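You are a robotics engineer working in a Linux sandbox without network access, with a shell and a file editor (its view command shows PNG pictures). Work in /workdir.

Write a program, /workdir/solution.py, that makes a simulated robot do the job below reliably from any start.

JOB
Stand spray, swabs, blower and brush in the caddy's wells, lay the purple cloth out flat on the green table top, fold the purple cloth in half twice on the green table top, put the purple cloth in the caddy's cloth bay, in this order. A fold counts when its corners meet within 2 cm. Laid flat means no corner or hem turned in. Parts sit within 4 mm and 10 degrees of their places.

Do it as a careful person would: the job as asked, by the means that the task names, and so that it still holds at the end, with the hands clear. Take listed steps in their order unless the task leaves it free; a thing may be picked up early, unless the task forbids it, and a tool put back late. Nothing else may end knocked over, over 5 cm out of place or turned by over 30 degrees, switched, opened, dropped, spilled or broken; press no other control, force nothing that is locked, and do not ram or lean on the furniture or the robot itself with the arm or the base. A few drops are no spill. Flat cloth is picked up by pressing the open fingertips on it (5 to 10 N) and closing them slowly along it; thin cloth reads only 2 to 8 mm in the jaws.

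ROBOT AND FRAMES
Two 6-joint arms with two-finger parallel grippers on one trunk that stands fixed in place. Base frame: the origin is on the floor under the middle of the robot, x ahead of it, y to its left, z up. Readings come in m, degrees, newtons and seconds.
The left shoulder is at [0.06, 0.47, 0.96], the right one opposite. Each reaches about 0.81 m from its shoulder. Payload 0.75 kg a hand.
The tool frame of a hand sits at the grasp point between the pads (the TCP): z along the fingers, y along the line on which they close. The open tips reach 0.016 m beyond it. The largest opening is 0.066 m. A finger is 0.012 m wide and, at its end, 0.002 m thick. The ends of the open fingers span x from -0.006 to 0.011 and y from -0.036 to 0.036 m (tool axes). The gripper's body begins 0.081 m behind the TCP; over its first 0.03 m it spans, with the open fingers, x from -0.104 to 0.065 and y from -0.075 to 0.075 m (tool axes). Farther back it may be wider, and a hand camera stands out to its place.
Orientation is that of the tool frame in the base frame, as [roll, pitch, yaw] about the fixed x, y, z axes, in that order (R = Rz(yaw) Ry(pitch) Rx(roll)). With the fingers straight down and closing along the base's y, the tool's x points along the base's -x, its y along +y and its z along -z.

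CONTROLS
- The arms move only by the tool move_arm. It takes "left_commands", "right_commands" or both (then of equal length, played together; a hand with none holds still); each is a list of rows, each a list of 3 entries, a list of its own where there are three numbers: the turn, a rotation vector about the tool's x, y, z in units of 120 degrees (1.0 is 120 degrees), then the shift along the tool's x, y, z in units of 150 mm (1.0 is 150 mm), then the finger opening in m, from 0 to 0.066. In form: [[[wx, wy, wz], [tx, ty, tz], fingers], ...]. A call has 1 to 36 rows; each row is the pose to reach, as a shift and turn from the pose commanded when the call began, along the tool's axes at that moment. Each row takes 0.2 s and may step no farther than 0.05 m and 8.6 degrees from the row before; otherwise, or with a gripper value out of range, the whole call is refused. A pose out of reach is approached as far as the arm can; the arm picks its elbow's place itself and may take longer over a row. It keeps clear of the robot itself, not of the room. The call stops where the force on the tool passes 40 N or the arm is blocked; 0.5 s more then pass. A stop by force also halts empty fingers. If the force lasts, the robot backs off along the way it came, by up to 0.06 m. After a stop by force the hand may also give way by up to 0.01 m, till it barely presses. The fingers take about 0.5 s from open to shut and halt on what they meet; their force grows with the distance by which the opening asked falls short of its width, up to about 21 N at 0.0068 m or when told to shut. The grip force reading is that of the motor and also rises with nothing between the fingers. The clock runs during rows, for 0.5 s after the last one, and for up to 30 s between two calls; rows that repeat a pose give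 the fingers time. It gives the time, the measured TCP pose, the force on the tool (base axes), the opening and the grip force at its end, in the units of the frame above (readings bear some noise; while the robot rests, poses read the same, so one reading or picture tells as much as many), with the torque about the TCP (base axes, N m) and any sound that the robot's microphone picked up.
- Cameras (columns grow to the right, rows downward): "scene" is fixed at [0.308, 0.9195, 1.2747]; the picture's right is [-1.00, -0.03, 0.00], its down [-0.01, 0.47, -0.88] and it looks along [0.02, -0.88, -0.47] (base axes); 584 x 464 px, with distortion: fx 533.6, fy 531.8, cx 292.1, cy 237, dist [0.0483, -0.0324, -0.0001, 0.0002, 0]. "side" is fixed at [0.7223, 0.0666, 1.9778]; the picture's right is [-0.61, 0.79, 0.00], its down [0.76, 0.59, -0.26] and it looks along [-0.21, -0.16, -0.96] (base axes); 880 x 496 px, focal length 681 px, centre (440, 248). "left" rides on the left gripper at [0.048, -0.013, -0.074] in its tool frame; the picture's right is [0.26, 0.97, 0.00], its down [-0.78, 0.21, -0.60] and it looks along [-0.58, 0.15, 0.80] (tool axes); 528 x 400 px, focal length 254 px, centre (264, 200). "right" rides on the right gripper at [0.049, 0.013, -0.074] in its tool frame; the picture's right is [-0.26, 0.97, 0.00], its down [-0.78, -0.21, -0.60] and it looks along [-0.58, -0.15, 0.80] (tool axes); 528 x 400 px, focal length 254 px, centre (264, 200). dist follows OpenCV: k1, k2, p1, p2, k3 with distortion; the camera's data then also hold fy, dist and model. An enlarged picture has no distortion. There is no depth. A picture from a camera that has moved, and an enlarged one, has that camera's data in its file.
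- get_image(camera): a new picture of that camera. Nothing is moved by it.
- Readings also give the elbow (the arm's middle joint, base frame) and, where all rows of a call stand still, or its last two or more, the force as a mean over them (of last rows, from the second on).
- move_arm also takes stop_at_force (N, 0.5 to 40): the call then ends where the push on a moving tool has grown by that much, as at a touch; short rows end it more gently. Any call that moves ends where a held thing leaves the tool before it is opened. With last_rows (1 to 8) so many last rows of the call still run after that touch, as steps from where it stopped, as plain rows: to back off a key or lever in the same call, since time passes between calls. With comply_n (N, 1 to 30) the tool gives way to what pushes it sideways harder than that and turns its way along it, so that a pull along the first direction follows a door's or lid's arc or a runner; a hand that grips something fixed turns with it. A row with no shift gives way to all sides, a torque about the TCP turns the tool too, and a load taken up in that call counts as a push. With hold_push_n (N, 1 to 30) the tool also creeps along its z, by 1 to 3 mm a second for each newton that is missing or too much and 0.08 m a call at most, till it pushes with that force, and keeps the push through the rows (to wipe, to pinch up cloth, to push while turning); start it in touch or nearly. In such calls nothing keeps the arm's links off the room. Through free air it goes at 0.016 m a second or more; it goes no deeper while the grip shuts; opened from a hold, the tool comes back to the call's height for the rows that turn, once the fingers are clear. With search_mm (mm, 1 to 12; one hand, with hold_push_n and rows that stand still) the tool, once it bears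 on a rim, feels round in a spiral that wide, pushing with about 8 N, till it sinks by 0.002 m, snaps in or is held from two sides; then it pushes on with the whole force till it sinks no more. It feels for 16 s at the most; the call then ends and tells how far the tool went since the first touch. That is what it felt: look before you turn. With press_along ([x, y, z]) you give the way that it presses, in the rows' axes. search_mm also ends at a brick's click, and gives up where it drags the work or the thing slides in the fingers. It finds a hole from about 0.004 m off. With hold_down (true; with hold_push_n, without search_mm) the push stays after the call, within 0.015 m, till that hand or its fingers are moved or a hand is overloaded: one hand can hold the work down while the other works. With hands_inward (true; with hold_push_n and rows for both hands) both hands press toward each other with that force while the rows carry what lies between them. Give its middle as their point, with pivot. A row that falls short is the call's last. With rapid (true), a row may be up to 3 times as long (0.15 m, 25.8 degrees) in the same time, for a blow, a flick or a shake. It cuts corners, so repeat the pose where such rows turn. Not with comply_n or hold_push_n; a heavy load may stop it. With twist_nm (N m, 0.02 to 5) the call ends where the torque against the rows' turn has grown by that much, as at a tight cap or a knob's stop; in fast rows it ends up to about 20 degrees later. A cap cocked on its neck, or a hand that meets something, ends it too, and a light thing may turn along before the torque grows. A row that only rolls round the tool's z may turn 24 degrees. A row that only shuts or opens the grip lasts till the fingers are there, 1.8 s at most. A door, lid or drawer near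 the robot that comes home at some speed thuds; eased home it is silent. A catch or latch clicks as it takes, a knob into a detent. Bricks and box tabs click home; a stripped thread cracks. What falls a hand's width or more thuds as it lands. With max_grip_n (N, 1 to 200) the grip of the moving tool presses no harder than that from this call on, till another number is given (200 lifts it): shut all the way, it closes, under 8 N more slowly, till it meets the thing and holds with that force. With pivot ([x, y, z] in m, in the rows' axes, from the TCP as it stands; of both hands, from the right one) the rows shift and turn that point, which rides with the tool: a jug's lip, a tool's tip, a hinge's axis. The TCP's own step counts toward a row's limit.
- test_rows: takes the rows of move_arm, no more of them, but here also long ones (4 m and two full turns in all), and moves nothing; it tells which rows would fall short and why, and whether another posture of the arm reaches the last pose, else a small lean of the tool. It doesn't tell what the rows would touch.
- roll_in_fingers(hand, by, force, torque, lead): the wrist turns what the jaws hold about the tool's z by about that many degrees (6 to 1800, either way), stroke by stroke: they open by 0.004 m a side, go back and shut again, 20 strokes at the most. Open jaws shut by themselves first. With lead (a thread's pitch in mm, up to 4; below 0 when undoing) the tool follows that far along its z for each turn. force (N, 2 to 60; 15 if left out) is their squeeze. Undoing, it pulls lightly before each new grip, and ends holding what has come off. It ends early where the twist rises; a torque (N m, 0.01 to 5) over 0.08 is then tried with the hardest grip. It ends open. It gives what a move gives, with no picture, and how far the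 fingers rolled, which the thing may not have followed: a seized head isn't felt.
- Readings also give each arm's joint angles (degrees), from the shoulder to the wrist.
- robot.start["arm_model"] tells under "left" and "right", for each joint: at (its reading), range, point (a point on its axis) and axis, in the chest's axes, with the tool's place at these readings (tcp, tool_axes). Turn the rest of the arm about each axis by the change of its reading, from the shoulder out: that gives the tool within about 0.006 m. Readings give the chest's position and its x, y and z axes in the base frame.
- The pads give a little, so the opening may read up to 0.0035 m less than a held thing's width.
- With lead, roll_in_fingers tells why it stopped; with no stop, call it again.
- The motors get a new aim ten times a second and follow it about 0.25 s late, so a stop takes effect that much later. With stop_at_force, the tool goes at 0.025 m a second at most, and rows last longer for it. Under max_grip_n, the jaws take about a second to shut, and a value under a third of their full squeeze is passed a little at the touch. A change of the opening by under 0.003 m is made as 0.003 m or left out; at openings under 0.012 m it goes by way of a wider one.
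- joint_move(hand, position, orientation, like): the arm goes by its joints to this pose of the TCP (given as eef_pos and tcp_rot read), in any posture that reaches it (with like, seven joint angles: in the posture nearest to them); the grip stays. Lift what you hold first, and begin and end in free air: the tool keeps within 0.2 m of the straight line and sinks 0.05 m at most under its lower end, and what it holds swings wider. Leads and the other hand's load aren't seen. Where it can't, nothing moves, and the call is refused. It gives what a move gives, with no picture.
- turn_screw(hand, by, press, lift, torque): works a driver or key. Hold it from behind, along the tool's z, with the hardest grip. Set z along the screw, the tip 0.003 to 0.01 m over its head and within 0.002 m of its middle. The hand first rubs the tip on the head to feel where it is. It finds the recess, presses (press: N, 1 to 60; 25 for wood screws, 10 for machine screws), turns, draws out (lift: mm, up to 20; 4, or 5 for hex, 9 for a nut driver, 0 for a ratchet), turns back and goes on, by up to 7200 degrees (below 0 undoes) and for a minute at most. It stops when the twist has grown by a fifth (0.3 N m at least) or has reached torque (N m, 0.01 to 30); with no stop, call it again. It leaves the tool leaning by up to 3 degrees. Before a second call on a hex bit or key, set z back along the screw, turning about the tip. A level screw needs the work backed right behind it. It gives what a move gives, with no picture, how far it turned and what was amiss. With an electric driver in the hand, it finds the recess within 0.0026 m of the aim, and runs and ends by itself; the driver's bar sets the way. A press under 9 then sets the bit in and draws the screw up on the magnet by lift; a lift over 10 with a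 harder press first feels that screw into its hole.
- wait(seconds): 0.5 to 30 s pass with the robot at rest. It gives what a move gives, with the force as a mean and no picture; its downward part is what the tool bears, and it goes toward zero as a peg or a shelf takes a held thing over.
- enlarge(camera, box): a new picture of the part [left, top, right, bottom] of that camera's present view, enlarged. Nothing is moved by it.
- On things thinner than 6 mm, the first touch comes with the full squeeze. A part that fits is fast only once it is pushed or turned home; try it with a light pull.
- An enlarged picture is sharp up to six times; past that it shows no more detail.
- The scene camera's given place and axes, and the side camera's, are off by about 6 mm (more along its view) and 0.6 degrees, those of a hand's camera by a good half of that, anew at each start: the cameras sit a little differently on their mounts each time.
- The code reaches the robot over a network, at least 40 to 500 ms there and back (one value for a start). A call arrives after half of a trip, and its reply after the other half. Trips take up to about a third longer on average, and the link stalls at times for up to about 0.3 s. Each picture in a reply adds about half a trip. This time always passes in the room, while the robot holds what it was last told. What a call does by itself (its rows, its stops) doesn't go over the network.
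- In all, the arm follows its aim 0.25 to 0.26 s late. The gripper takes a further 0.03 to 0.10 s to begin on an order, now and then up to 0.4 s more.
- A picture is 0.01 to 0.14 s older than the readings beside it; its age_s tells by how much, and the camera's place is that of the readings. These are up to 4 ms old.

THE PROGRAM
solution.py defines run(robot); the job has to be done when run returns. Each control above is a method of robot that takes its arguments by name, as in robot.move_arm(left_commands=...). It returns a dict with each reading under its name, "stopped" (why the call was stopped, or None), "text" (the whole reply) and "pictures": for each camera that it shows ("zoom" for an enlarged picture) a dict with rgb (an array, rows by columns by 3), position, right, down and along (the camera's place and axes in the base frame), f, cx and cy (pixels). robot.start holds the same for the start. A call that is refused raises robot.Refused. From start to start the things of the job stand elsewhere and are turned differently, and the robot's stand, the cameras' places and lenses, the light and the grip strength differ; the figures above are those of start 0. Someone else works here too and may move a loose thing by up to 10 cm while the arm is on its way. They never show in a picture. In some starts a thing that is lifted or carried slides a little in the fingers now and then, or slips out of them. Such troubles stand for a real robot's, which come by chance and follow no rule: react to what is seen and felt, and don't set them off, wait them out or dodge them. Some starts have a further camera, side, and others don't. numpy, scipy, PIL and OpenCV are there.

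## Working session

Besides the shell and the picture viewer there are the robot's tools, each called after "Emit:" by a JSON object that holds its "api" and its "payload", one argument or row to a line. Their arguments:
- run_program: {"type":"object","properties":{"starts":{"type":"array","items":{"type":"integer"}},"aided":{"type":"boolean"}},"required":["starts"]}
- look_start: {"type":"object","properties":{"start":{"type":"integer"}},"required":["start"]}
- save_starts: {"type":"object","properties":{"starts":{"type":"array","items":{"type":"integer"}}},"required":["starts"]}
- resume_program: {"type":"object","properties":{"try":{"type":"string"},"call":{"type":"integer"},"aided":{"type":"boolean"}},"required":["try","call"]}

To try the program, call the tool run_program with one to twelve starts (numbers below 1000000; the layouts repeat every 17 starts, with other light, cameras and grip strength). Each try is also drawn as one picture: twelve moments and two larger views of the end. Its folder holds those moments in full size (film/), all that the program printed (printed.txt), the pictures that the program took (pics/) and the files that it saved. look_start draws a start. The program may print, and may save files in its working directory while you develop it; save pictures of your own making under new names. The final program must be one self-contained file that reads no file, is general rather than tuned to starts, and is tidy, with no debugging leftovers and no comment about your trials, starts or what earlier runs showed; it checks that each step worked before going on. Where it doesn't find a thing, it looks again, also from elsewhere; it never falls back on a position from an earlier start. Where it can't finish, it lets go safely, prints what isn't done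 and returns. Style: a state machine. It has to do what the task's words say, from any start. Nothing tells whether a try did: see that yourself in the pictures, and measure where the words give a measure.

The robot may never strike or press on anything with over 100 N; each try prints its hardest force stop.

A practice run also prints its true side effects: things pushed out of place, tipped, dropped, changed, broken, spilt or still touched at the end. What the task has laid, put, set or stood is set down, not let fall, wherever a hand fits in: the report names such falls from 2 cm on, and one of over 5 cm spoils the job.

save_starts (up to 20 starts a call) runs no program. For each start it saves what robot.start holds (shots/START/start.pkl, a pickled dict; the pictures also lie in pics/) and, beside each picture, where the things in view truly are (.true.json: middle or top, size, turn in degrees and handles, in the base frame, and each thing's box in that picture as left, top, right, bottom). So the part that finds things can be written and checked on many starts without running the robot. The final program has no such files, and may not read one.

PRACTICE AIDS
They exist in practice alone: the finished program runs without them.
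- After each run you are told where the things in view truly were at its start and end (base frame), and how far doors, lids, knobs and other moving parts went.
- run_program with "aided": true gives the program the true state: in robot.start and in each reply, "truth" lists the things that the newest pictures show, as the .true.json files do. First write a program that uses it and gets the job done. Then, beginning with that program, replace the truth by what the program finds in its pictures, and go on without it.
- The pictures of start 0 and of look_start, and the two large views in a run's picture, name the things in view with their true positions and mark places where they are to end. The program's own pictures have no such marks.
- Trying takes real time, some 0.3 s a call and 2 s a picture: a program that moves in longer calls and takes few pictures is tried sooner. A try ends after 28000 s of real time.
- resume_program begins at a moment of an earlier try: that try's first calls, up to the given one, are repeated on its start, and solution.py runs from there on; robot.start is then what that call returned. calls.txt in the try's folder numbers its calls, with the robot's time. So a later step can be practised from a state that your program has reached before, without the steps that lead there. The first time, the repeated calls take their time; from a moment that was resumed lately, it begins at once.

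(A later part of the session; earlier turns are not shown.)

```bash
cd /workdir && cat src/c_survey.py src/z_job.py exp/full.py
```

```text
# ------------------------------------------------------------------ getting to know the place

# points on the outside of a gripper, tool frame
HAND_BODY = np.array([[x, y, z] for x, y, z in
                      [(0.065, 0.0, -0.075), (0.03, 0.075, -0.081), (0.03, -0.075, -0.081), (-0.04, 0.075, -0.081),
                       (-0.04, -0.075, -0.081), (-0.104, 0.03, -0.081), (-0.104, -0.03, -0.081),
                       (-0.14, 0.03, -0.14), (-0.14, -0.03, -0.14), (-0.11, 0.0, -0.2), (0.04, 0.0, -0.14),
                       (0.04, 0.0, -0.2)]])


@functools.lru_cache(64)
def hand_skin(opening):
    """Points all over the fingers and the lower side of a gripper, tool frame."""
    back = np.linspace(0, 0.097, 9)
    fingers = [np.c_[x, side * y, 0.016 - back] for side in (-1, 1)
               for x in (-0.006 - 0.15 * back, 0.011 + 0.15 * back)
               for y in (opening / 2 + 0 * back, opening / 2 + 0.003 + 0.36 * back)]
    rail = [(x, y, -0.081) for x in np.linspace(-0.04, 0.03, 5) for y in np.linspace(-0.075, 0.075, 11)]
    bracket = [(x, y, -0.081) for x in np.linspace(-0.104, -0.055, 4) for y in np.linspace(-0.03, 0.03, 5)]
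    camera = [(x, y, -0.068) for x in (0.04, 0.055, 0.068) for y in np.linspace(-0.036, 0.036, 5)]
    return np.concatenate(fingers + [rail, bracket, camera, HAND_BODY])


class Site:
    """What is known of the place, and the free moves within it."""

    SAFE_Z = TABLE_Z + 0.19
    STAND_X, STAND_Z = 0.18, 0.833      # the front and the top of the plate that the arms stand on

    def __init__(self, rig):
        self.rig, self.arms = rig, rig.arms
        self.caddy = self.table = None
        self.plain = {hand: View(rig.start["pictures"][hand]) for hand in HANDS}
        self.fingers = {}
        self.views = []
        self.things = {}
        self.balance = {hand: np.ones(3, np.float32) for hand in HANDS}

    def look(self, hand, around=None):
        """A picture from the hand, enlarged to the given points if there are any."""
        arm = self.arms[hand]
        box = None
        if around is not None:
            pixels = self.plain[hand].placed(arm.camera(arm.q, arm.read @ arm.mount)).project(around)
            size = np.array(self.plain[hand].rgb.shape[1::-1])
            half = np.clip((np.ptp(pixels, axis=0) / size).max(), 0.2, 1.0) * size / 2
            middle = np.clip((pixels.min(0) + pixels.max(0)) / 2, half, size - half)
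            box = np.r_[middle - half, middle + half]
        view = self.rig.look(hand, box)
        view.balance = self.balance[hand]
        if hand in self.fingers:
            fingers = np.uint8(self.fingers[hand])
            if view.width < OPEN - 0.003:
                cv2.fillConvexPoly(fingers, cv2.convexHull(cv2.findNonZero(fingers)), 1)
            scale = view.f / self.plain[hand].f
            shift = view.centre - scale * self.plain[hand].centre
            view.hidden = cv2.warpAffine(fingers, np.c_[scale * np.eye(2), shift],
                                         view.rgb.shape[1::-1], flags=cv2.INTER_NEAREST) > 0
        return view

    def clear_of_walls(self, pose, gap=0.015):
        body = pose.point(HAND_BODY)
        if self.table is None:
            return body[:, 0].max() < self.caddy.pose.p[0] + 0.22
        return body[:, 0].max() < self.table.high[0] - gap and body[:, 1].min() > self.table.low[1] + gap

    def clear_of_stand(self, pose, opening, gap=0.01):
        body = pose.point(hand_skin(opening))
        return bool(np.all((body[:, 0] > self.STAND_X + gap) | (body[:, 2] > self.STAND_Z + gap)))

    def allows(self, hand, *poses, opening=OPEN, margin=3.0):
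        return all(self.clear_of_walls(pose) and self.clear_of_stand(pose, opening)
                   and self.arms[hand].reaches(pose, margin) for pose in poses)

    def room(self, points, but=None):
        """How far the points keep from the caddy and from the things."""
        local = self.caddy.pose.local(points)
        tray = np.linalg.norm(np.maximum(abs(local) - [*Caddy.HALF, Caddy.INSERT_Z], 0), axis=1).min()
        return min([tray] + [thing.gap(points) for name, thing in self.things.items() if name != but])

    def move(self, hand, *poses, **options):
        stopped = self.rig.go(hand, *poses, **options)
        if stopped:
            raise Trouble(f"the {hand} hand was stopped on its way ({stopped})")
        arm = self.arms[hand]
        if norm(arm.read.p - arm.aim.p) > 0.035:
            arm.aim = arm.read
            raise Trouble(f"the {hand} hand did not get where it was sent")

    def travel(self, hand, pose, opening=None, height=SAFE_Z, step=0.045):
        """Goes to the pose, by way of a safe height."""
        arm, here = self.arms[hand], self.rig.aimed(hand)
        way = []
        if norm(here.tip[:2] - pose.tip[:2]) > 0.03:
            for end in (here, pose):
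                if end.tip[2] < height - 0.01:
                    way.append(arm.drawn_in(end.shifted(UP * (height - end.tip[2]))))
        self.move(hand, *way, pose, opening=opening, step=step)

    def park(self, hand):
        tip = [0.33, 0.44 * np.sign(self.arms[hand].shoulder[1]), TABLE_Z + 0.3]
        if norm(self.arms[hand].pose.tip - tip) > 0.03:
            self.travel(hand, tip_pose(tip, hand_axes(0)), opening=OPEN)

    def use(self, hand):
        """Gets the other hand out of this one's way."""
        self.park("left" if hand == "right" else "right")

    def viewpoint(self, hand, target, yaw, lean, distance):
        """A pose from which the hand's camera shows the target beyond the fingertips."""
        axes = hand_axes(yaw, lean)
        line = unit([-0.3, 0.0, 1.0])
        return Pose(target - axes @ (self.arms[hand].mount.p + distance * line), axes)

    def survey(self):
        """Finds caddy and table, and learns from the caddy how far off the arms' readings are."""
        self.caddy = self.find_caddy()
        sightings, corners = [], {}
        for hand in HANDS:
            self.use(hand)
            views = []
            for pose in self.caddy_viewpoints(hand):
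                self.travel(hand, pose)
                views.append(self.look(hand))
            fingers = finger_pixels(views)
            self.fingers[hand] = ndimage.binary_dilation(fingers, iterations=3)
            corners[hand] = (views[0], finger_corners(self.arms[hand], views[0], fingers))
            green = np.median(np.concatenate([view.rgb[is_green(view.rgb)] for view in views]), axis=0)
            self.balance[hand] = np.float32(TABLE_TINT / green)
            for view in views:
                view.hidden, view.balance = self.fingers[hand], self.balance[hand]
            if hand == "left":
                self.caddy = Caddy.search(views) or self.caddy
            fits = [fit for fit in (self.caddy.align(v, Caddy.WELLS) for v in views) if fit]
            if len(fits) < 4:
                raise Trouble(f"the {hand} camera did not see the caddy well")
            sightings += fits
            self.views += views
        self.caddy = calibrate(self.arms, self.caddy, sightings, corners)
        self.refresh_views()
        fits = [fit for fit in (self.caddy.align(v, Caddy.WELLS, rough=False) for v in self.views) if fit]
        self.caddy = calibrate(self.arms, self.caddy, fits, corners)
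        self.refresh_views()
        DEV.show("calib", len(sightings), len(fits), self.caddy.place)  # DEV
        DEV.show("calib miss", np.array([np.median(abs(m(v.placed(v.arm.camera(v.q, v.read)), self.caddy))) for v, m in fits]))  # DEV
        for tip, yaw in (([0.3, -0.25, 0.36], 10), ([0.3, -0.38, 0.36], -40)):
            self.travel("right", tip_pose(np.add(tip, UP * TABLE_Z), hand_axes(yaw)))
            self.views.append(self.look("right"))
        self.table = Table(self.views, self.caddy)
        [DEV.view("survey", v) for v in self.views]  # DEV
        DEV.show("table", self.table.low, self.table.high)  # DEV

    def refresh_views(self):
        for view in self.views:
            view.pose = view.arm.camera(view.q, view.read)

    def find_caddy(self):
        caddy = Caddy.search(list(self.plain.values()))
        if caddy is None:
            for hand in HANDS:
                self.park(hand)
            height, width = self.rig.start["pictures"]["scene"]["rgb"].shape[:2]
            caddy = Caddy.search([self.rig.look("scene", (0, 0, width, height))])
        if caddy is None:
            raise Trouble("the caddy was not found")
        return caddy

    def caddy_viewpoints(self, hand):
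        """Poses from which the hand sees the caddy, as different from each other as they can be."""
        arm, poses = self.arms[hand], []
        target = self.caddy.pose.p
        for swing in range(-80, 81, 20):
            for lean in (-15, 0, 15, 30, 45):
                for distance in (0.29, 0.35, 0.42, 0.5):
                    pose = self.viewpoint(hand, target, arm.bearing(target) + swing, lean, distance)
                    if (pose.tip[2] > self.SAFE_Z - 0.02 and pose.p[0] > 0.27 and abs(pose.p[1]) < 0.4
                            and pose.p[1] * np.sign(arm.shoulder[1]) > -0.12 and self.allows(hand, pose)):
                        poses.append(pose)
        if len(poses) < 5:
            raise Trouble(f"the {hand} hand cannot get a view of the caddy")
        angles = np.array([arm.solve(pose) for pose in poses]) * [2, 2, 2, 1.5, 1.5, 0.7]
        chosen = [int(np.argmax(np.linalg.norm(angles - angles.mean(0), axis=1)))]
        while len(chosen) < min(8, len(poses)):
            chosen.append(int(np.linalg.norm(angles[:, None] - angles[chosen], axis=2).min(1).argmax()))
        return [poses[i] for i in sorted(chosen)]
# ------------------------------------------------------------------ the job

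class Job:
    """The state machine. Each state is a method that returns the next state, or None at the end."""

    def __init__(self, robot):
        self.site = Site(Rig(robot))
        self.stocker = Stocker(self.site)
        self.hands = ClothHands(self.site)
        self.spreader = Spreader(self.hands)
        self.folder = Folder(self.spreader)
        self.name = self.near = None    # the thing that is being put away, and where it was last
        self.cloth = self.sheet = None  # the cloth as it was last seen
        self.folds = 0                  # how many folds were begun since it lay flat
        self.stowed = False
        self.visits = collections.Counter()

    def count(self, what, limit):
        """Gives up when the same thing has been tried too often."""
        self.visits[what] += 1
        if self.visits[what] > limit:
            raise GiveUp(f"too many tries to {what}")

    def run(self, state):
        while state:
            DEV.state(self, state)  # DEV
            try:
                state = state()
            except Trouble as trouble:
                print("trouble:", trouble)
                state = self.recover

    def survey(self):
        self.site.survey()
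        self.stocker.take_stock()
        return self.next_thing

    def next_thing(self):
        self.name = next((name for name in SHAPES if name not in self.stocker.seated), None)
        if self.name is None:
            return self.check_bay if self.stowed else self.inspect
        self.near = None
        return self.pick if self.name in self.site.things else self.seek

    def seek(self):
        self.count(f"find the {self.name}", 8)
        self.stocker.seek(self.name, self.near)
        return self.pick

    def pick(self):
        self.count(f"pick up the {self.name}", 9)
        thing = self.site.things[self.name]
        self.near = thing.along(0.04)
        hand, grasp = self.stocker.plan_pick(thing)
        DEV.show("   grasp", hand, "yaw %.0f lean %.0f" % (lean_and_yaw(grasp.R)[1], np.degrees(norm(lean_and_yaw(grasp.R)[0]))))  # DEV
        return self.seat if self.stocker.pick(hand, self.name, grasp) else self.seek

    def seat(self):
        stocker = self.stocker
        for _ in range(2):
            goal = stocker.fit_to_seat(stocker.hand, stocker.held)
            if goal is None:
                break
            stocker.carry(goal)
            if stocker.seat():
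                stocker.let_go()
                return self.check_seat
        return self.set_aside

    def check_seat(self):
        stocker, well = self.stocker, self.site.caddy.well(self.name)
        if stocker.is_seated(self.name, self.site.look("left")) or stocker.is_seated(self.name, stocker.glance(well)):
            stocker.seated.append(self.name)
            return self.next_thing
        self.near = well
        return self.seek

    def set_aside(self):
        """Puts the held thing down where it can be taken with a better grasp."""
        stocker = self.stocker
        near = self.site.arms[stocker.hand].pose.p
        goal = (stocker.fit_to_stand(stocker.hand, stocker.held, near)
                or stocker.fit_to_lay(stocker.hand, stocker.held, near))
        if goal is None:
            raise GiveUp(f"there is no place to put the {self.name} down")
        self.near = goal.p
        stocker.set_down(goal)
        return self.seek

    def recover(self):
        """After a stop or a loss: goes on from what the hand now holds."""
        self.count("recover", 25)
        stocker = self.stocker
        if self.site.table is None:
            return self.survey
        if self.name is None:
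            self.spreader.put_down()
            return self.inspect
        if stocker.hand and self.site.arms[stocker.hand].width > 0.003:
            stocker.feel_and_see()
            stocker.lift(0.06)
            return self.seat
        if stocker.hand:
            self.near = self.site.arms[stocker.hand].pose.p
            stocker.hand = stocker.held = None
        for hand, arm in self.site.arms.items():
            if arm.pose.tip[2] < Site.SAFE_Z - 0.02:
                self.site.rig.go(hand, arm.drawn_in(stocker.backed_off(self.site.rig.aimed(hand), 0.12)), step=0.025)
        return self.seek

    def inspect(self):
        """Looks at the cloth, and goes on from the shape that it has."""
        self.count("get the cloth into shape", 45)
        self.cloth = self.hands.scan(flat=self.folds > 0)
        self.sheet = Sheet(self.cloth)
        DEV.sheet(self.site, self.sheet)  # DEV
        while self.folds and not self.sheet.folded(self.folds):
            self.folds -= 1
        if self.folds:
            return self.fold if self.folds == 1 else self.stow
        if self.spreader.rough_corners(self.sheet):
            return self.smooth
        return self.fold if self.sheet.flat else self.spread

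    def spread(self):
        self.spreader.open_out(self.cloth)
        return self.inspect

    def smooth(self):
        self.spreader.smooth(self.cloth, self.sheet)
        return self.inspect

    def fold(self):
        self.folds += 1
        (self.folder.fold_once if self.folds == 1 else self.folder.fold_again)(self.sheet)
        return self.inspect

    def stow(self):
        self.folder.stow(self.sheet)
        return self.check_bay

    def check_bay(self):
        self.cloth = self.hands.scan(flat=True, hand="left", z=CLOTH_Z + Caddy.FLOOR_Z)
        self.sheet = Sheet(self.cloth)
        DEV.sheet(self.site, self.sheet)  # DEV
        local = self.site.caddy.pose.local(np.c_[self.cloth.outline, np.zeros(len(self.cloth.outline))])[:, :2] - Caddy.BAY
        DEV.show("   in bay", local.min(0), local.max(0))  # DEV
        self.stowed = True
        return self.finish

    def finish(self):
        for hand in HANDS:
            self.site.park(hand)
        return None
MINUTES=48
def print(*a,**k):
    with open('log.txt','a') as f: _bi.print(*a,file=f)
def dev_job(robot):
    robot=Spy(robot); DEV.attach(robot); DEV.t0=_time.time(); DEV.deadline=DEV.t0+60*MINUTES; DEV.trail=[]
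    DEV.fixed={c:dict({k:v for k,v in p.items() if k!='rgb'},shape=p['rgb'].shape[:2]) for c,p in robot.start['pictures'].items()}
    return robot,Job(robot)
def dev_state_hook(job,state):
    site=job.site
    if site.table is not None:
        DEV.centre=np.array([(site.table.low[0]+site.table.high[0])/2-.03,site.caddy.pose.p[1]-.36,.74])
        if state.__name__=='inspect' and 'inspect' not in DEV.trail: DEV.keep('state',dev_state(site))
    DEV.trail.append(state.__name__)
    print(state.__name__,job.name or '','call',DEV.calls,'t',DEV.time,'real %.1f'%((_time.time()-DEV.t0)/60))
DEV.state=dev_state_hook
def run(robot):
    robot,job=dev_job(robot); end='done'
    try: job.run(job.survey)
    except GiveUp as e: end='GIVEUP %s'%e
    except TimeUp: end='TIMEUP'
    except Exception: end='CRASH'; print(_tb.format_exc())
    cloth=[s for s in DEV.trail if s in('spread','smooth','fold','stow','recover')]
    _bi.print(end,len(job.stocker.seated),' '.join(cloth),'calls',DEV.calls,'real %.0f'%((_time.time()-DEV.t0)/60)); print('END',end)
```

```bash
cd /workdir && head -60 runs/049_start3/log.txt | cut -c1-400; sed -n 55,72p runs/049_start3/calls.txt | cut -c1-600
```

```text
survey  call 0 t 0 real 0.0
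calib 16 16 [0.4978 0.1926 0.0008]
calib miss [0.1339 0.2602 0.1657 0.1765 0.2099 0.1411 0.163  0.2581 0.1157 0.1754 0.1939 0.1467 0.1238 0.1817 0.2126 0.2383]
table [ 0.276 -0.644] [0.796 0.424]
   notice spray 0.72 [0 0 0] | swabs 0.41 [-1  0  0] | blower 0.52 [0 0 0] | brush 0.61 [ 0 -3  0]
next_thing  call 41 t 51.2 real 1.3
pick spray call 41 t 51.2 real 1.3
   grasp left yaw -59 lean 10
   notice spray 0.67 [ 0 -1  0] | blower 0.54 [ 0 -1  0]
   around (np.float64(0.52), array([ 2.3,  1.6, -0.7]))
   held 0.5 2 [ 2.8  0.1 -1.6] [-0.163 -0.003 -0.987] 0.0327
   held 0.55 3 [ 2.9  0.1 -1.7] [-0.16  -0.004 -0.987] 0.0327
   held 0.57 4 [ 2.9  0.1 -1.8] [-0.159 -0.005 -0.987] 0.0327
seat spray call 51 t 62.2 real 1.7
   held 0.51 5 [ 2.9  0.1 -1.9] [-0.157 -0.005 -0.988] 0.0327
   held 0.57 6 [ 2.9  0.1 -1.9] [-0.158 -0.005 -0.987] 0.0327
   seat 0 [-6.3 -2.  29.4] 0.9 true [-6 -3 30] 1
   held 0.52 7 [ 2.9  0.1 -1.9] [-0.159 -0.005 -0.987] 0.0327
   seat 0 [3.6 0.7 8.5] 0.6 true [4 1 9] 1
   held 0.56 8 [ 3.   0.1 -1.9] [-0.159 -0.005 -0.987] 0.0327
   seat 0 [0.5 1.7 2.9] 0.7 true [1 2 3] 1
   held 0.58 9 [ 3.   0.1 -1.9] [-0.159 -0.005 -0.987] 0.0327
   seat 0 [-0.8 -0.3  2.8] 0.9 true [ 0 -1  3] 1
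   pressed 20.8 -18.0 true [  2  -1 -18] 1
   !! short th: 0.0659
right_finger_force: 0.1
right_joint angles: [6.2, -16.0, 0.0, 108.0, -1.7, 88.0, 4.8]
right_elbow: [0.0351, -0.473, 1.2649]
left joints allow a turn about the tool's z of: [170.0, -170.0]
chest position: [-0.0002, -0.0, 0.96]
chest axes: [[1.0, 0.0, 0.0], [0.0, 1.0, 0.0], [0.0, 0.0, 1.0]]
trouble: the left hand was stopped on its way (the left hand fell short)
recover spray call 64 t 80.4 real 2.3
seek spray call 65 t 82.0 real 2.3
   notice spray 0.49 [ 8 -2 -4] | swabs 0.41 [ 3 -4  0] | blower 0.55 [ 3 -5  0] | brush 0.56 [ 4 -6  0]
   seek [(np.float64(0.49), 0), (np.float64(0.41), 75)] [(np.float64(0.55), 0)]
pick spray call 69 t 88.0 real 2.5
   grasp left yaw -16 lean 0
   notice spray 0.59 [ 1  1 -4]
   around (np.float64(0.6), array([ 2.4, -0.1, -0.4]))
   held 0.5 2 [ 2.   0.1 -1.3] [ 0.002 -0.    -1.   ] 0.0327
   held 0.54 1 [ 0.3  1.2 -1.9] [ 0.063 -0.031 -0.998] 0.0327
   held 0.64 1 [ 1.9  0.2 -1.4] [ 0.006 -0.    -1.   ] 0.0327
seat spray call 79 t 99.7 real 2.9
   held 0.58 2 [ 1.9  0.2 -1.4] [ 0.006 -0.001 -1.   ] 0.0327
   held 0.57 3 [ 1.9  0.2 -1.4] [ 0.006 -0.    -1.   ] 0.0327
   seat 0 [ 3.1 -0.8 28.4] 0.8 true [ 4 -1 28] 1
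   held 0.67 4 [ 1.9  0.2 -1.4] [ 0.006 -0.    -1.   ] 0.0327
   seat 0 [ 4.2 -0.9 11.7] 0.1 true [ 4 -1 12] 0
   held 0.64 5 [ 1.9  0.2 -1.4] [ 0.006 -0.001 -1.   ] 0.0327
   seat 0 [0.8 1.3 2.5] 0.2 true [1 1 3] 0
   held 0.64 6 [ 1.9  0.2 -1.4] [ 0.007 -0.001 -1.   ] 0.0327
   seat 0 [-1.5  0.6  2.5] 0.4 true [-1  0  2] 1
   held 0.65 7 [ 1.9  0.2 -1.4] [ 0.007 -0.001 -1.   ] 0.0327
   seat 0 [-0.7  0.2  4.9] 0.4 true [0 0 5] 1
   pressed 23.2 -18.3 true [  1  -1 -18] 0
   !! short th: 0.0659
right_finger_force: 0.0
right_joint angles: [6.2, -15.9, 0.0, 108.0, -1.7, 88.0, 4.8]
right_elbow: [0.0351, -0.473, 1.2649]
55 66.8 s get_image
56 68.7 s move_arm
57 68.8 s get_image
58 70.9 s move_arm
59 71.0 s get_image
60 73.3 s move_arm
61 73.4 s get_image
62 77.3 s move_arm
63 78.7 s move_arm
64 80.4 s move_arm
65 82.0 s move_arm
66 84.0 s move_arm
67 84.1 s get_image
68 88.0 s move_arm
69 88.1 s get_image
70 91.5 s move_arm
71 91.6 s get_image
72 94.0 s move_arm
```

```bash
cd /workdir && ls runs/025_start0 | head -30; ls -la; git log --oneline 2>/dev/null | head; cat src/f_cloth.py
```

```text
calls.txt
film
film.png
pics
printed.txt
solution.py
state.pkl
v001_survey.pkl
v002_survey.pkl
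v003_survey.pkl
v004_survey.pkl
v005_survey.pkl
v006_survey.pkl
v007_survey.pkl
v008_survey.pkl
v009_survey.pkl
v010_survey.pkl
v011_survey.pkl
v012_survey.pkl
v013_survey.pkl
v014_survey.pkl
v015_survey.pkl
v016_survey.pkl
v017_survey.pkl
v018_survey.pkl
v019_notice.pkl
v020_notice.pkl
v021_around.pkl
v022_around.pkl
v023_around.pkl
total 192
drwxr-xr-x 10 agent agent   4096 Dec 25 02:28 .
drwxr-xr-x 22 root  root    4096 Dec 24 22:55 ..
-rw-r--r--  1 agent agent    807 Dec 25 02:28 build.py
drwxr-xr-x  2 agent agent   4096 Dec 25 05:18 dev
drwxr-xr-x  2 agent agent   4096 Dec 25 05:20 exp
drwxr-xr-x  2 agent agent   4096 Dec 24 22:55 pics
drwxr-xr-x 72 agent agent   4096 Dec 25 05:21 runs
drwxr-xr-x 42 agent agent   4096 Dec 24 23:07 shots
-rw-r--r--  1 agent agent 139288 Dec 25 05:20 solution.py
drwxr-xr-x  2 agent agent   4096 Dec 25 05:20 src
drwxr-xr-x  3 agent agent   4096 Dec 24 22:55 start0
drwxr-xr-x  2 agent agent   4096 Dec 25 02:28 states
# ------------------------------------------------------------------ handling the cloth

class ClothHands:
    """What the hands can do with cloth: look at it, pinch, drag, smooth and carry it."""

    GAP = 0.04      # the opening with which cloth is pinched
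    LEANS = (0, 10, -10, 20, -20, 30, -30, 37, 43)
    WAYS = np.array([unit(at(direction(a), z)) for a in range(0, 360, 15) for z in (-0.7, 0.0, 0.7)])

    def __init__(self, site):
        self.site, self.rig, self.arms = site, site.rig, site.arms
        self.middle = None      # where the cloth was last

    # ---- looking

    def overhead(self, hand, target, aside, height):
        """A pose from which the hand's camera looks down on the target between the open fingers."""
        arm = self.arms[hand]
        line = arm.mount.R @ unit([0, 0.2, 1])
        for h in np.arange(height, 0.2, -0.04):
            eye = at(target + aside * h, TABLE_Z + h)
            for yaw in (150, 120, 90, -90, -120, -150, 0):
                R = hand_axes(arm.bearing(eye) + yaw)
                R = swing(R @ line, at(target, TABLE_Z) - eye) @ R
                pose = Pose(eye - R @ arm.mount.p, R)
                if self.site.allows(hand, pose):
                    return pose
        return None

    def locate(self, hand):
        """A rough footprint from one picture: from over the cloth's last place, else from anywhere."""
        table = self.site.table
        centre = (table.low + table.high) / 2
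        places = [centre + (0, dy) for dy in (-0.14, -0.32, 0.05, 0.25)]
        for place in places if self.middle is None else [self.middle] + places:
            for _ in range(3):
                pose = self.overhead(hand, place, np.array([-0.35, 0.0]), 0.5)
                if pose is None:
                    break
                self.site.travel(hand, pose, opening=OPEN)
                rough = Footprint([self.site.look(hand)], place, 0.42, cell=0.003)
                if not rough.found:
                    break
                if norm(rough.middle - place) < 0.07:
                    return rough
                place = rough.middle
        raise Trouble("the cloth is not to be seen")

    def scan(self, flat=False, hand="right", z=CLOTH_Z):
        """The cloth's footprint, from three sides."""
        self.site.use(hand)
        rough = self.locate(hand)
        rim = rough.outline[::20] + 0.025 * rough.normals[::20]
        rim = np.c_[rim, np.full(len(rim), CLOTH_Z)]
        reach = np.linalg.norm(rim[:, :2] - rough.middle, axis=1).max()
        views = [self.site.look(hand, rim)]
        for side in (300, 60):
            pose = self.overhead(hand, rough.middle, 0.27 * direction(side) - (0.06, 0), np.clip(2.2 * reach, 0.36, 0.5))
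            if pose:
                self.site.travel(hand, pose)
                views.append(self.site.look(hand, rim))
        cloth = Footprint(views, rough.middle, reach + 0.02, z=z)
        if not cloth.found:
            raise Trouble("the cloth is not to be seen")
        if flat or cloth.area > 0.6 * CLOTH_SIDE ** 2:
            cloth = Footprint(cloth.registered_views(), rough.middle, reach + 0.02, z=z)
        DEV.scanned(self.site, cloth, views)  # DEV
        self.middle = cloth.middle
        return cloth

    # ---- poses

    def clear(self, pose, opening):
        """Whether the hand keeps off the caddy and the things, and its body off the table."""
        skin = hand_skin(opening)
        points, body = pose.point(skin), skin[:, 2] < -0.05
        solids = [self.site.caddy, *self.site.things.values()]
        return (points[body, 2].min() > TABLE_Z + 0.012 and all(solid.gap(points[body]) > 0.008 for solid in solids)
                and all(solid.gap(points) > 0.003 for solid in solids))

    def apart(self, *poses):
        """Whether the two hands, in these poses, keep off each other and off each other's forearm."""
        skins = [pose.point(hand_skin(self.GAP)) for pose in poses]
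        if ((skins[1] @ self.WAYS.T).min(0) - (skins[0] @ self.WAYS.T).max(0)).max() < 0.012:
            return False
        for arm, pose, skin in zip(self.arms.values(), poses, skins[::-1]):
            q = arm.solve(pose)
            joints = arm.chain(arm.q if q is None else q)[1]
            if np.linalg.norm(np.linspace(joints[2], joints[4], 12)[:, None] - skin, axis=2).min() < 0.06:
                return False
        return True

    def can_press(self, hand, places, axes, gap=GAP):
        """Whether both fingertips can be pressed on the table at all of these places."""
        poses = [tip_pose(at(place, TABLE_Z + 0.005), axes) for place in places]
        return all(self.site.table.inset(pose.tip + np.outer((-gap, gap), axes[:, 1]) / 2).min() > 0.008
                   and self.clear(pose, gap)
                   and self.site.allows(hand, pose.shifted(-0.013 * UP), pose.shifted(0.04 * UP), opening=gap, margin=1.5)
                   for pose in poses)

    def levels(self, hand, places, yaw, gap=GAP):
        """The axes of this yaw with which the hand can press on the places, the steepest first."""
        return (R for R in (hand_axes(yaw, lean) for lean in self.LEANS) if self.can_press(hand, places, R, gap))

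    def level(self, hand, places, *yaws, gap=GAP):
        """The first of the `levels` for any of these yaws, or None."""
        return next((R for yaw in yaws for R in self.levels(hand, places, yaw, gap)), None)

    def level_like(self, hand, places, axes, gap=GAP):
        """The axes nearest to the given ones with which the hand can press on the places, or None."""
        yaw = lean_and_yaw(axes)[1]
        options = [hand_axes(yaw + by, lean) for by in (-24, -12, 0, 12, 24) for lean in self.LEANS]
        options.sort(key=lambda R: norm(R[:, 2] - axes[:, 2]) ** 2 + 3 * norm(R[:, 1] - axes[:, 1]) ** 2)
        return next((R for R in options if self.can_press(hand, places, R, gap)), None)

    def aloft(self, hand, tip, axes):
        """The pose with the shut fingers at a point, leaning from these axes and raised no more than is needed."""
        arm = self.arms[hand]
        way = at(direction(arm.bearing(tip) - 90), 0)
        leaning = [turn(np.radians(lean) * way) @ axes for lean in sorted(range(-32, 81, 4), key=abs)]
        leaning = [R for R in leaning if R[2, 2] < -0.15]
        poses = (tip_pose(tip + by * UP, R) for by in np.arange(0, 0.06, 0.006) for R in leaning)
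        pose = next((pose for pose in poses if arm.spans(pose) and self.clear(pose, 0.0)
                     and self.site.allows(hand, pose, opening=0.0, margin=1.5)), None)
        return pose or arm.drawn_in(tip_pose(tip + max(TABLE_Z + 0.12 - tip[2], 0) * UP, leaning[-1]))

    def both_aloft(self, tips, axes):
        way = at(direction(heading(tips[1] - tips[0]) - 90), 0)
        for tilt in np.radians(np.arange(0, 41, 5)):
            poses = [self.aloft(hand, tip, turn(side * tilt * way) @ R)
                     for hand, tip, R, side in zip(HANDS, tips, axes, (1, -1))]
            if self.apart(*poses):
                break
        return poses

    def pinches(self, hand, corner, yaw, leeway=90):
        """Ways to pinch a corner with about this yaw or its opposite, the best first: (cost, pose on the table)."""
        options = []
        for d in range(-180, 180, 15):
            x, y = direction(yaw + d), direction(yaw + d + 90)
            place = corner.tip + sum(hem * (0.005 + (self.GAP / 2 + 0.002) * abs(y @ hem) + 0.006 * abs(x @ hem))
                                     for hem in corner.hems)
            wrist = wrap(yaw + d - self.arms[hand].bearing(place))
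            if abs(wrap(d, 180)) <= leeway:
                options.append(((wrap(d, 180) / 25) ** 2 + (wrist / 120) ** 2, yaw + d, place))
        for cost, way, place in sorted(options, key=lambda option: option[0]):
            for R in self.levels(hand, [place], way):
                yield cost + (1 - R[2, 2] ** 2) * 2, tip_pose(at(place, TABLE_Z), R)

    # ---- one hand

    def pressing(self, hand, rows, push):
        """Plays rows of (level shift, opening) while the fingertips press on the table."""
        arm = self.arms[hand]
        stopped = self.rig.send({hand: [(arm.aim.shifted(at(shift, 0)), opening) for shift, opening in rows]},
                                hold_push_n=push, press_along=(-UP @ arm.aim.R).tolist())
        if stopped:
            raise Trouble(f"the {hand} hand was stopped on the cloth ({stopped})")

    def touch(self, hand, pose, opening, push):
        arm, low = self.arms[hand], pose.shifted(0.009 * UP)
        self.site.travel(hand, low.shifted(0.04 * UP), opening=opening, height=TABLE_Z + 0.1)
        arm.aim = arm.read
        self.site.move(hand, low, step=0.02)
        self.rig.settle(hand, low, tries=1)
        self.pressing(hand, [((0, 0), opening)] * 6, push)

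    def rise(self, hand, by):
        arm = self.arms[hand]
        self.rig.go(hand, arm.drawn_in(self.rig.aimed(hand).shifted(by * UP)), step=0.025)
        arm.aim = arm.read

    def holds(self, hand):
        return self.arms[hand].opening == 0 and self.arms[hand].width > 0.0012

    def pinch(self, hand, pose, inward, gap=GAP, push=8):
        """Pinches up the cloth at a pose on the table; if that fails, a little farther in."""
        for deeper in (0.0, 0.004, 0.012):
            self.touch(hand, pose.shifted(at(deeper * inward, 0)), gap, push)
            self.pressing(hand, [((0, 0), opening) for opening in np.linspace(gap, 0, round(gap / 0.013) + 1)[1:]], push)
            self.rise(hand, 0.04)
            DEV.show("   pinch", hand, pose.tip[:2].round(3), "yaw %.0f lean %.0f" % (lean_and_yaw(pose.R)[1], np.degrees(norm(lean_and_yaw(pose.R)[0]))), self.arms[hand].width)  # DEV
            if self.holds(hand):
                return
        raise Trouble(f"the {hand} hand got no hold of the cloth")

    def unpinch(self, hand, still=(0, 0), gap=GAP):
        """Lets go while pressing, which spreads the pleat again. The jaw toward `still` stays in place."""
        jaw = self.arms[hand].pose.R[:2, 1]
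        away = -jaw * np.clip(2 * jaw @ still, -1, 1)
        self.pressing(hand, [((0, 0), 0.0)] * 6, 6)
        self.pressing(hand, [(away * w / 2, w) for w in np.minimum(np.arange(0.014, gap + 0.02, 0.01), gap + 0.004)], 6)
        self.rise(hand, 0.07)

    def release(self, *hands):
        """Opens the fingers just a little, so that they push no cloth aside, and raises them."""
        self.rig.set_fingers(dict.fromkeys(hands, 0.02), rows=2)
        self.rig.follow({hand: [self.arms[hand].drawn_in(self.rig.aimed(hand).shifted(0.08 * UP))] for hand in hands},
                        step=0.025)

    def pressable(self, places, yaws, gap):
        """A hand that can press on these places, and its axes; the right one if it can."""
        for hand in HANDS[::-1]:
            ordered = sorted(yaws, key=lambda yaw: abs(wrap(yaw - self.arms[hand].bearing(places[0]))))
            R = self.level(hand, places, *ordered, gap=gap)
            if R is not None:
                return hand, R
        return None

    def slide(self, hand, by):
        """Slides the cloth on which the hand presses, and lifts the hand."""
        arm = self.arms[hand]
        goal = arm.pose.tip[:2] + by
        for _ in range(2):
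            rest = goal - arm.pose.tip[:2]
            count = min(int(norm(rest) / 0.012) + 1, 36)
            if norm(rest) > 0.004:
                self.pressing(hand, [(rest * (i + 1) / count, arm.opening) for i in range(count)], 3)
        self.rise(hand, 0.06)

    def drag(self, start, by):
        """Presses on a spot of the cloth and slides it over the table, as far as one hand gets."""
        for share in (1, 0.7, 0.4):
            found = self.pressable([start, start + share * by], range(0, 360, 30), self.GAP)
            if found:
                self.site.use(found[0])
                self.touch(found[0], tip_pose(at(start, TABLE_Z), found[1]), self.GAP, 3)
                self.slide(found[0], share * by)
                self.middle = self.middle + share * by
                return
        raise Trouble("no hand gets to that part of the cloth")

    def smooth(self, place, outward):
        """One fingertip pins the cloth at a place while the other sweeps outward just over it. Returns whether it could."""
        for way in heading(outward) + np.array([0, 20, -20, 40, -40]):
            out = direction(way)
            found = self.pressable([place + OPEN / 2 * out], (way + 90, way - 90), OPEN)
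            if found and self.can_press(found[0], [place], found[1], 0.0):
                hand, R = found[0], turn(np.radians(3) * np.cross(at(out, 0), UP)) @ found[1]
                self.site.use(hand)
                self.touch(hand, tip_pose(at(place, TABLE_Z), R), 0.0, 4)
                self.pressing(hand, [(out * w / 2, w) for w in np.r_[np.linspace(0, OPEN, 9)[1:], OPEN]], 4)
                self.rise(hand, 0.06)
                return True
        return False

    # ---- both hands

    def together(self, pairs, step=0.03, **options):
        """Takes both hands, with the cloth, through pairs of poses."""
        stopped = self.rig.follow({hand: [pair[i] for pair in pairs] for i, hand in enumerate(HANDS)}, step, **options)
        if stopped or not all(map(self.holds, HANDS)):
            raise Trouble(f"the cloth was not carried to the end ({stopped or 'it slipped out'})")

    def make_way(self):
        """Takes the right hand to where it waits for the left one to take hold."""
        tip = at((self.site.table.low[0] + 0.13, self.site.caddy.pose.p[1] - 0.55), TABLE_Z + 0.25)
        self.site.travel("right", self.aloft("right", tip, hand_axes(0)))

    def span(self):
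        return norm(self.arms["left"].pose.tip - self.arms["right"].pose.tip)

    def stretch(self):
        """Draws the right hand away from the left until the cloth between them is taut. Returns their distance."""
        arm = self.arms["right"]
        for _ in range(7):
            was, away = self.span(), unit(arm.pose.tip - self.arms["left"].pose.tip)
            self.rig.send({"right": [(arm.aim, 0.0)] * 14}, hold_push_n=2, press_along=(away @ arm.aim.R).tolist())
            if self.span() < was + 0.02:
                break
        DEV.show("   stretch %.3f %.3f" % (was, self.span()))  # DEV
        for arm in self.arms.values():
            arm.aim = arm.read
        return self.span()
```

```bash
cd /workdir && cat src/dev.py; cat build.py
```

```text
import time as _time, builtins as _bi, traceback as _tb
class TimeUp(BaseException): pass
import pickle as _pickle, base64 as _b64, zlib as _zlib
np.set_printoptions(precision=4, suppress=True, linewidth=220)
class _Dev:
    def __init__(s): s.calls=0; s.time=0; s.truth={}; s.n=0; s.log=[]; s.t=0
    def attach(s, robot):
        s.robot=robot; s.fixed=None
        for t in robot.start.get('truth',[]): s.truth[t['name']]=t
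    def show(s,*a): print(*a, flush=True)
    def snap(s, tag, cam='side', centre=None, half=0.33):
        p=s.fixed.get(cam)
        if p is None: return
        v=View(dict(p,rgb=np.zeros((1,1,3),'u1'))); H,W=p['shape']
        c=np.array(centre if centre is not None else s.centre)
        q=v.project(np.array([c+[a*half*.75,b*half*.75,z] for a in(-1,1) for b in(-1,1) for z in ((0,) if cam=='side' else (0,.3))]))
        lo=np.clip(q.min(0),0,[W,H]); hi=np.clip(q.max(0),0,[W,H])
        r=s.robot.enlarge(camera=cam,box=[int(lo[0]),int(lo[1]),int(hi[0]),int(hi[1])])
        for t in r.get('truth',[]): s.truth[t['name']]=t
        z=View(r['pictures']['zoom']); im=z.rgb
        if cam=='side':
            g=np.linspace(half,-half,440); im=z.sample(im,np.stack(np.broadcast_arrays(c[0]+g[:,None],c[1]+g[None],.745),-1))
        else: im=cv2.resize(im,(556,440))
        s.save(tag,im)
        t=s.truth.get('purple cloth')
        if t and 'truth' in r: print('  snap',s.n-1,tag,np.array(t['own_corners']).tolist(),t['lies_open'],t['top_z'],{k:v for k,v in t.items() if k not in('name','centre','corners','top_z','own_corners','lies_open','box')})
    def save(s,tag,im):
        cv2.imwrite('d%03d_%s.png'%(s.n,tag),np.clip(im,0,255).astype('u1')[...,::-1] if im.ndim==3 else np.clip(im,0,255).astype('u1')); s.n+=1
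    def view(s,tag,v,**extra):
        d=dict(png=cv2.imencode('.png',v.rgb)[1],p=v.pose.p,R=v.pose.R,f=v.f,centre=v.centre,hidden=np.packbits(v.hidden),truth=dict(s.truth),**extra)
        if hasattr(v,'hand'): d.update(hp=v.hand.p,hR=v.hand.R,q=v.q,width=v.width,arm=v.arm.name,rp=v.read.p,rR=v.read.R,balance=getattr(v,'balance',None))
        s.t+=1; s.keep('v%03d_%s'%(s.t,tag),d)
    def keep(s,name,obj):
        open(name+'.pkl','wb').write(_pickle.dumps(obj))
DEV=_Dev()
def dev_state(site):
    st=site.rig.robot.start if not hasattr(site,'start0') else site.start0
    st0={k:v for k,v in st.items() if k not in('pictures','text')}; st0['pictures']={c:dict({k:v for k,v in p.items() if k!='rgb'},shape=p['rgb'].shape[:2] if 'shape' not in p else p['shape'],rgb=np.zeros((1,1,3),'u1')) for c,p in st['pictures'].items()}
    return dict(start=st0,errors={h:a.errors for h,a in site.arms.items()},caddy=site.caddy.place,table=(site.table.low,site.table.high),fingers={h:np.packbits(m) for h,m in site.fingers.items()},balance=site.balance)
def dev_site(robot):
    """A surveyed Site: from the embedded state when resuming, else by surveying."""
    DEV.attach(robot)
    if STATE is None or robot.start.get('time_s',1)==0:
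        DEV.fixed={c:dict({k:v for k,v in p.items() if k!='rgb'},shape=p['rgb'].shape[:2]) for c,p in robot.start['pictures'].items()}
        site=Site(Rig(robot)); site.survey(); DEV.keep('state',dev_state(site))
    else:
        here=np.array(robot.get_image(camera='scene')['pictures']['scene']['position']); now=robot.start
        S=min(_pickle.loads(_zlib.decompress(_b64.b64decode(STATE))),key=lambda S:norm(S['start']['pictures']['scene']['position']-here))
        for h in HANDS: S['start']['pictures'][h]['rgb']=np.zeros((400,528,3),'u1')
        class _R: start=S['start']
        rig=Rig(_R); rig.robot=robot
        if 'left_eef_pos' not in now: now=robot.wait(seconds=.5)
        rig.note(now); site=Site(rig); site.start0=S['start']; DEV.fixed=S['start']['pictures']
        for h,a in rig.arms.items():
            a.errors=S['errors'][h]; a.aim=a.read; a.opening=OPEN if a.width>.06 else (0.0 if now[h+'_finger_force']>3 or a.width<.008 else a.width)
            site.fingers[h]=np.unpackbits(S['fingers'][h])[:400*528].reshape(400,528)>0
        site.balance=S.get('balance',site.balance); site.caddy=Caddy(*S['caddy']); site.table=Table.__new__(Table); site.table.low,site.table.high=S['table']; DEV.keep('state',S)
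    DEV.centre=np.array([(site.table.low[0]+site.table.high[0])/2-.03,site.caddy.pose.p[1]-.44,.74])
    return site
def load_view(path):
    d=_pickle.load(open(path,'rb')); v=View.__new__(View); v.rgb=cv2.imdecode(d['png'],1); v.pose=Pose(d['p'],d['R']); v.f=d['f']; v.centre=d['centre']
    H,W=v.rgb.shape[:2]; v.hidden=np.unpackbits(d['hidden'])[:H*W].reshape(H,W)>0; v.d=d
    v.balance=d.get('balance'); v.balance=np.ones(3,'f') if v.balance is None else v.balance; v.paints=None
    if 'hp' in d: v.hand=Pose(d['hp'],d['hR']); v.q=d['q']; v.width=d['width']; v.read=Pose(d['rp'],d['rR'])
    return v
def dev_foot(tag,fp,site=None,marks=(),size=440):
    im=np.clip(np.where(fp.seen[0][...,None],fp.pictures[0],np.where(fp.seen[-1][...,None],fp.pictures[-1],fp.pictures[len(fp.pictures)//2]))*1.25,0,255).astype('u1').copy()
    px=lambda p:tuple(np.round((np.asarray(p)[:2]-fp.origin)/fp.cell).astype(int))
    if fp.found:
        for p,b in list(zip(fp.outline,fp.blur))[::2]: cv2.circle(im,px(p),1,(255,255,255) if b<.003 else (255,128,0) if b<.006 else (255,0,0),-1)
    if site is not None and 'purple cloth' in DEV.truth:
        for p in DEV.mine(site,DEV.truth['purple cloth']['own_corners']): cv2.circle(im,px(p),5,(255,255,0),1)
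    for a,b in marks: cv2.arrowedLine(im,px(a),px(b),(0,255,255),2,tipLength=.1)
    im=np.ascontiguousarray(im.transpose(1,0,2)[::-1,::-1]); n=im.shape[0]
    for c in (fp.corners if fp.found else []):
        q=n-1-np.array(px(c.tip))[::-1]; cv2.putText(im,'%d'%(c.quality*100),tuple(int(t) for t in q-[6,4]),0,.5,(255,40,40),2 if c.quality>.2 else 1)
    DEV.save(tag,cv2.resize(im,(size,size),interpolation=cv2.INTER_AREA))
def _mine(site,p):
    if 'yellow cleaning caddy' in DEV.truth: c=DEV.truth['yellow cleaning caddy']['centre']
    else: c=np.round((site.caddy.place[:2]-[0,.04])/.05)*.05+[0,.04]
    return site.caddy.pose.point(np.array(p)-[c[0],c[1],.74])
DEV.mine=_mine; DEV.foot=dev_foot
TN={'spray':'blue spray bottle','swabs':'white swab pot','blower':'red dust blower','brush':'dusting brush'}
class Spy:
    def __init__(s,r): s.r=r; s.start=r.start; s.Refused=r.Refused; s.n=0
    def __getattr__(s,n):
        f=getattr(s.r,n)
        def g(**k):
            if _time.time()>getattr(DEV,'deadline',1e18): raise TimeUp()
            o=f(**k); s.n+=1; DEV.calls=s.n
            if isinstance(o,dict):
                for t in o.get('truth',[]) or []: DEV.truth[t['name']]=t
                DEV.time=o.get('time_s',getattr(DEV,'time',0))
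                snd=[l for l in o.get('text','').splitlines() if 'sound' in l or 'heard' in l]
                if o.get('stopped') or snd: print('   !!',n,str(o.get('stopped'))[:110],snd)
            return o
        return g
def _things(site,names):
    o=[]
    for n in names:
        t=DEV.truth.get(TN[n]); th=site.things[n]
        o.append('%s %.2f %s'%(n,th.fit,((th.along(th.shape.height/2)-DEV.mine(site,t['centre']))*1e3).round().astype(int) if t else th.foot.round(3)))
    print('   notice',' | '.join(o))
def _offset(n):
    t=DEV.truth.get(TN[n]); c=DEV.truth.get('yellow cleaning caddy')
    if not t or not c: return ''
    w=Caddy(*c['centre'][:2],np.radians(c['yaw']+90)).well(n)
    return 'true %s %s'%(((np.array(t['centre'])-[0,0,SHAPES[n].height/2]-w)*1e3).round().astype(int),t['tilt'])
DEV.things=_things; DEV.offset=_offset

def _scanned(site,fp,views,tag='scan'):
    for v in views: DEV.view(tag,v,caddy=site.caddy.place,table=(site.table.low,site.table.high))
    t=DEV.truth.get('purple cloth'); DEV.foot(tag,fp,site)
    if not fp.found: print('   scan: nothing'); return
    print('   %s d%03d area %.2f'%(tag,DEV.n-1,fp.area/CLOTH_SIDE**2),'' if fp.whole else 'PART',*([] if not t else ['open',t['lies_open'],(DEV.mine(site,t['own_corners'])*1e3-[0,0,740]).round().astype(int).tolist()]))
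def _which(site,c):
    t=DEV.truth.get('purple cloth')
    if not t: return 'q%.2f'%c.quality
    d=np.linalg.norm(DEV.mine(site,t['own_corners'])[:,:2]-c.tip,axis=1); return '#%d+%d q%.2f'%(d.argmin(),d.min()*1e3,c.quality)
DEV.scanned=_scanned; DEV.which=_which

def _sheet(site,s):
    t=DEV.truth.get('purple cloth'); r=lambda a:(np.array(a)*1e3).round().astype(int).tolist()
    if s.fill>.85 and s.sides.min()>.12: print('     sheet',r(s.sides),'fill %.2f'%s.fill,'lacks',r(s.lacks),'raised',r(s.raised),'at',r(s.corners[s.corners.sum(1).argmin()]),*([] if not t else ['pairs',sorted(r([norm(np.subtract(a,b)) for a,b in itertools.combinations(t['own_corners'],2)]))]))
def _way(F,way):
    if not getattr(DEV,'ways',0): return
    for pair in way: print('     ',*['%s y%4.0f l%3.0f %s%s'%((p.tip*1e3-[0,0,740]).round().astype(int),lean_and_yaw(p.R)[1],np.degrees(norm(lean_and_yaw(p.R)[0])),'' if F.hands.clear(p,0.) else 'HIT',''if F.site.allows(h,p,opening=0.,margin=1.4) else 'FAR') for h,p in zip(HANDS,pair)],'' if F.hands.apart(*pair) else 'CLASH')
DEV.sheet=_sheet; DEV.way=_way
"""build.py [--final] [--state (embeds states/*.pkl)] [exp.py]: joins src/ into solution.py"""
import sys,glob,re,base64,zlib,pickle
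a=sys.argv[1:]; final='--final' in a; state=None
if '--state' in a: state=base64.b64encode(zlib.compress(pickle.dumps([pickle.load(open(f,'rb')) for f in glob.glob('/workdir/states/*.pkl')]))).decode()
exp=[x for x in a if x.endswith('.py')]
parts=[open(f).read().rstrip()+'\n' for f in sorted(glob.glob('/workdir/src/[a-z]_*.py'))]
s='\n\n'.join(parts)
if final: s=''.join(l for l in s.splitlines(True) if not l.rstrip().endswith('# DEV'))
else:
    s+='\n\nSTATE=%r\n'%state+open('/workdir/src/dev.py').read()
    for e in exp: s+='\n\n'+open(e).read()
open('/workdir/solution.py','w').write(s); compile(s,'solution.py','exec'); print('built',len(s.splitlines()),'lines')
```

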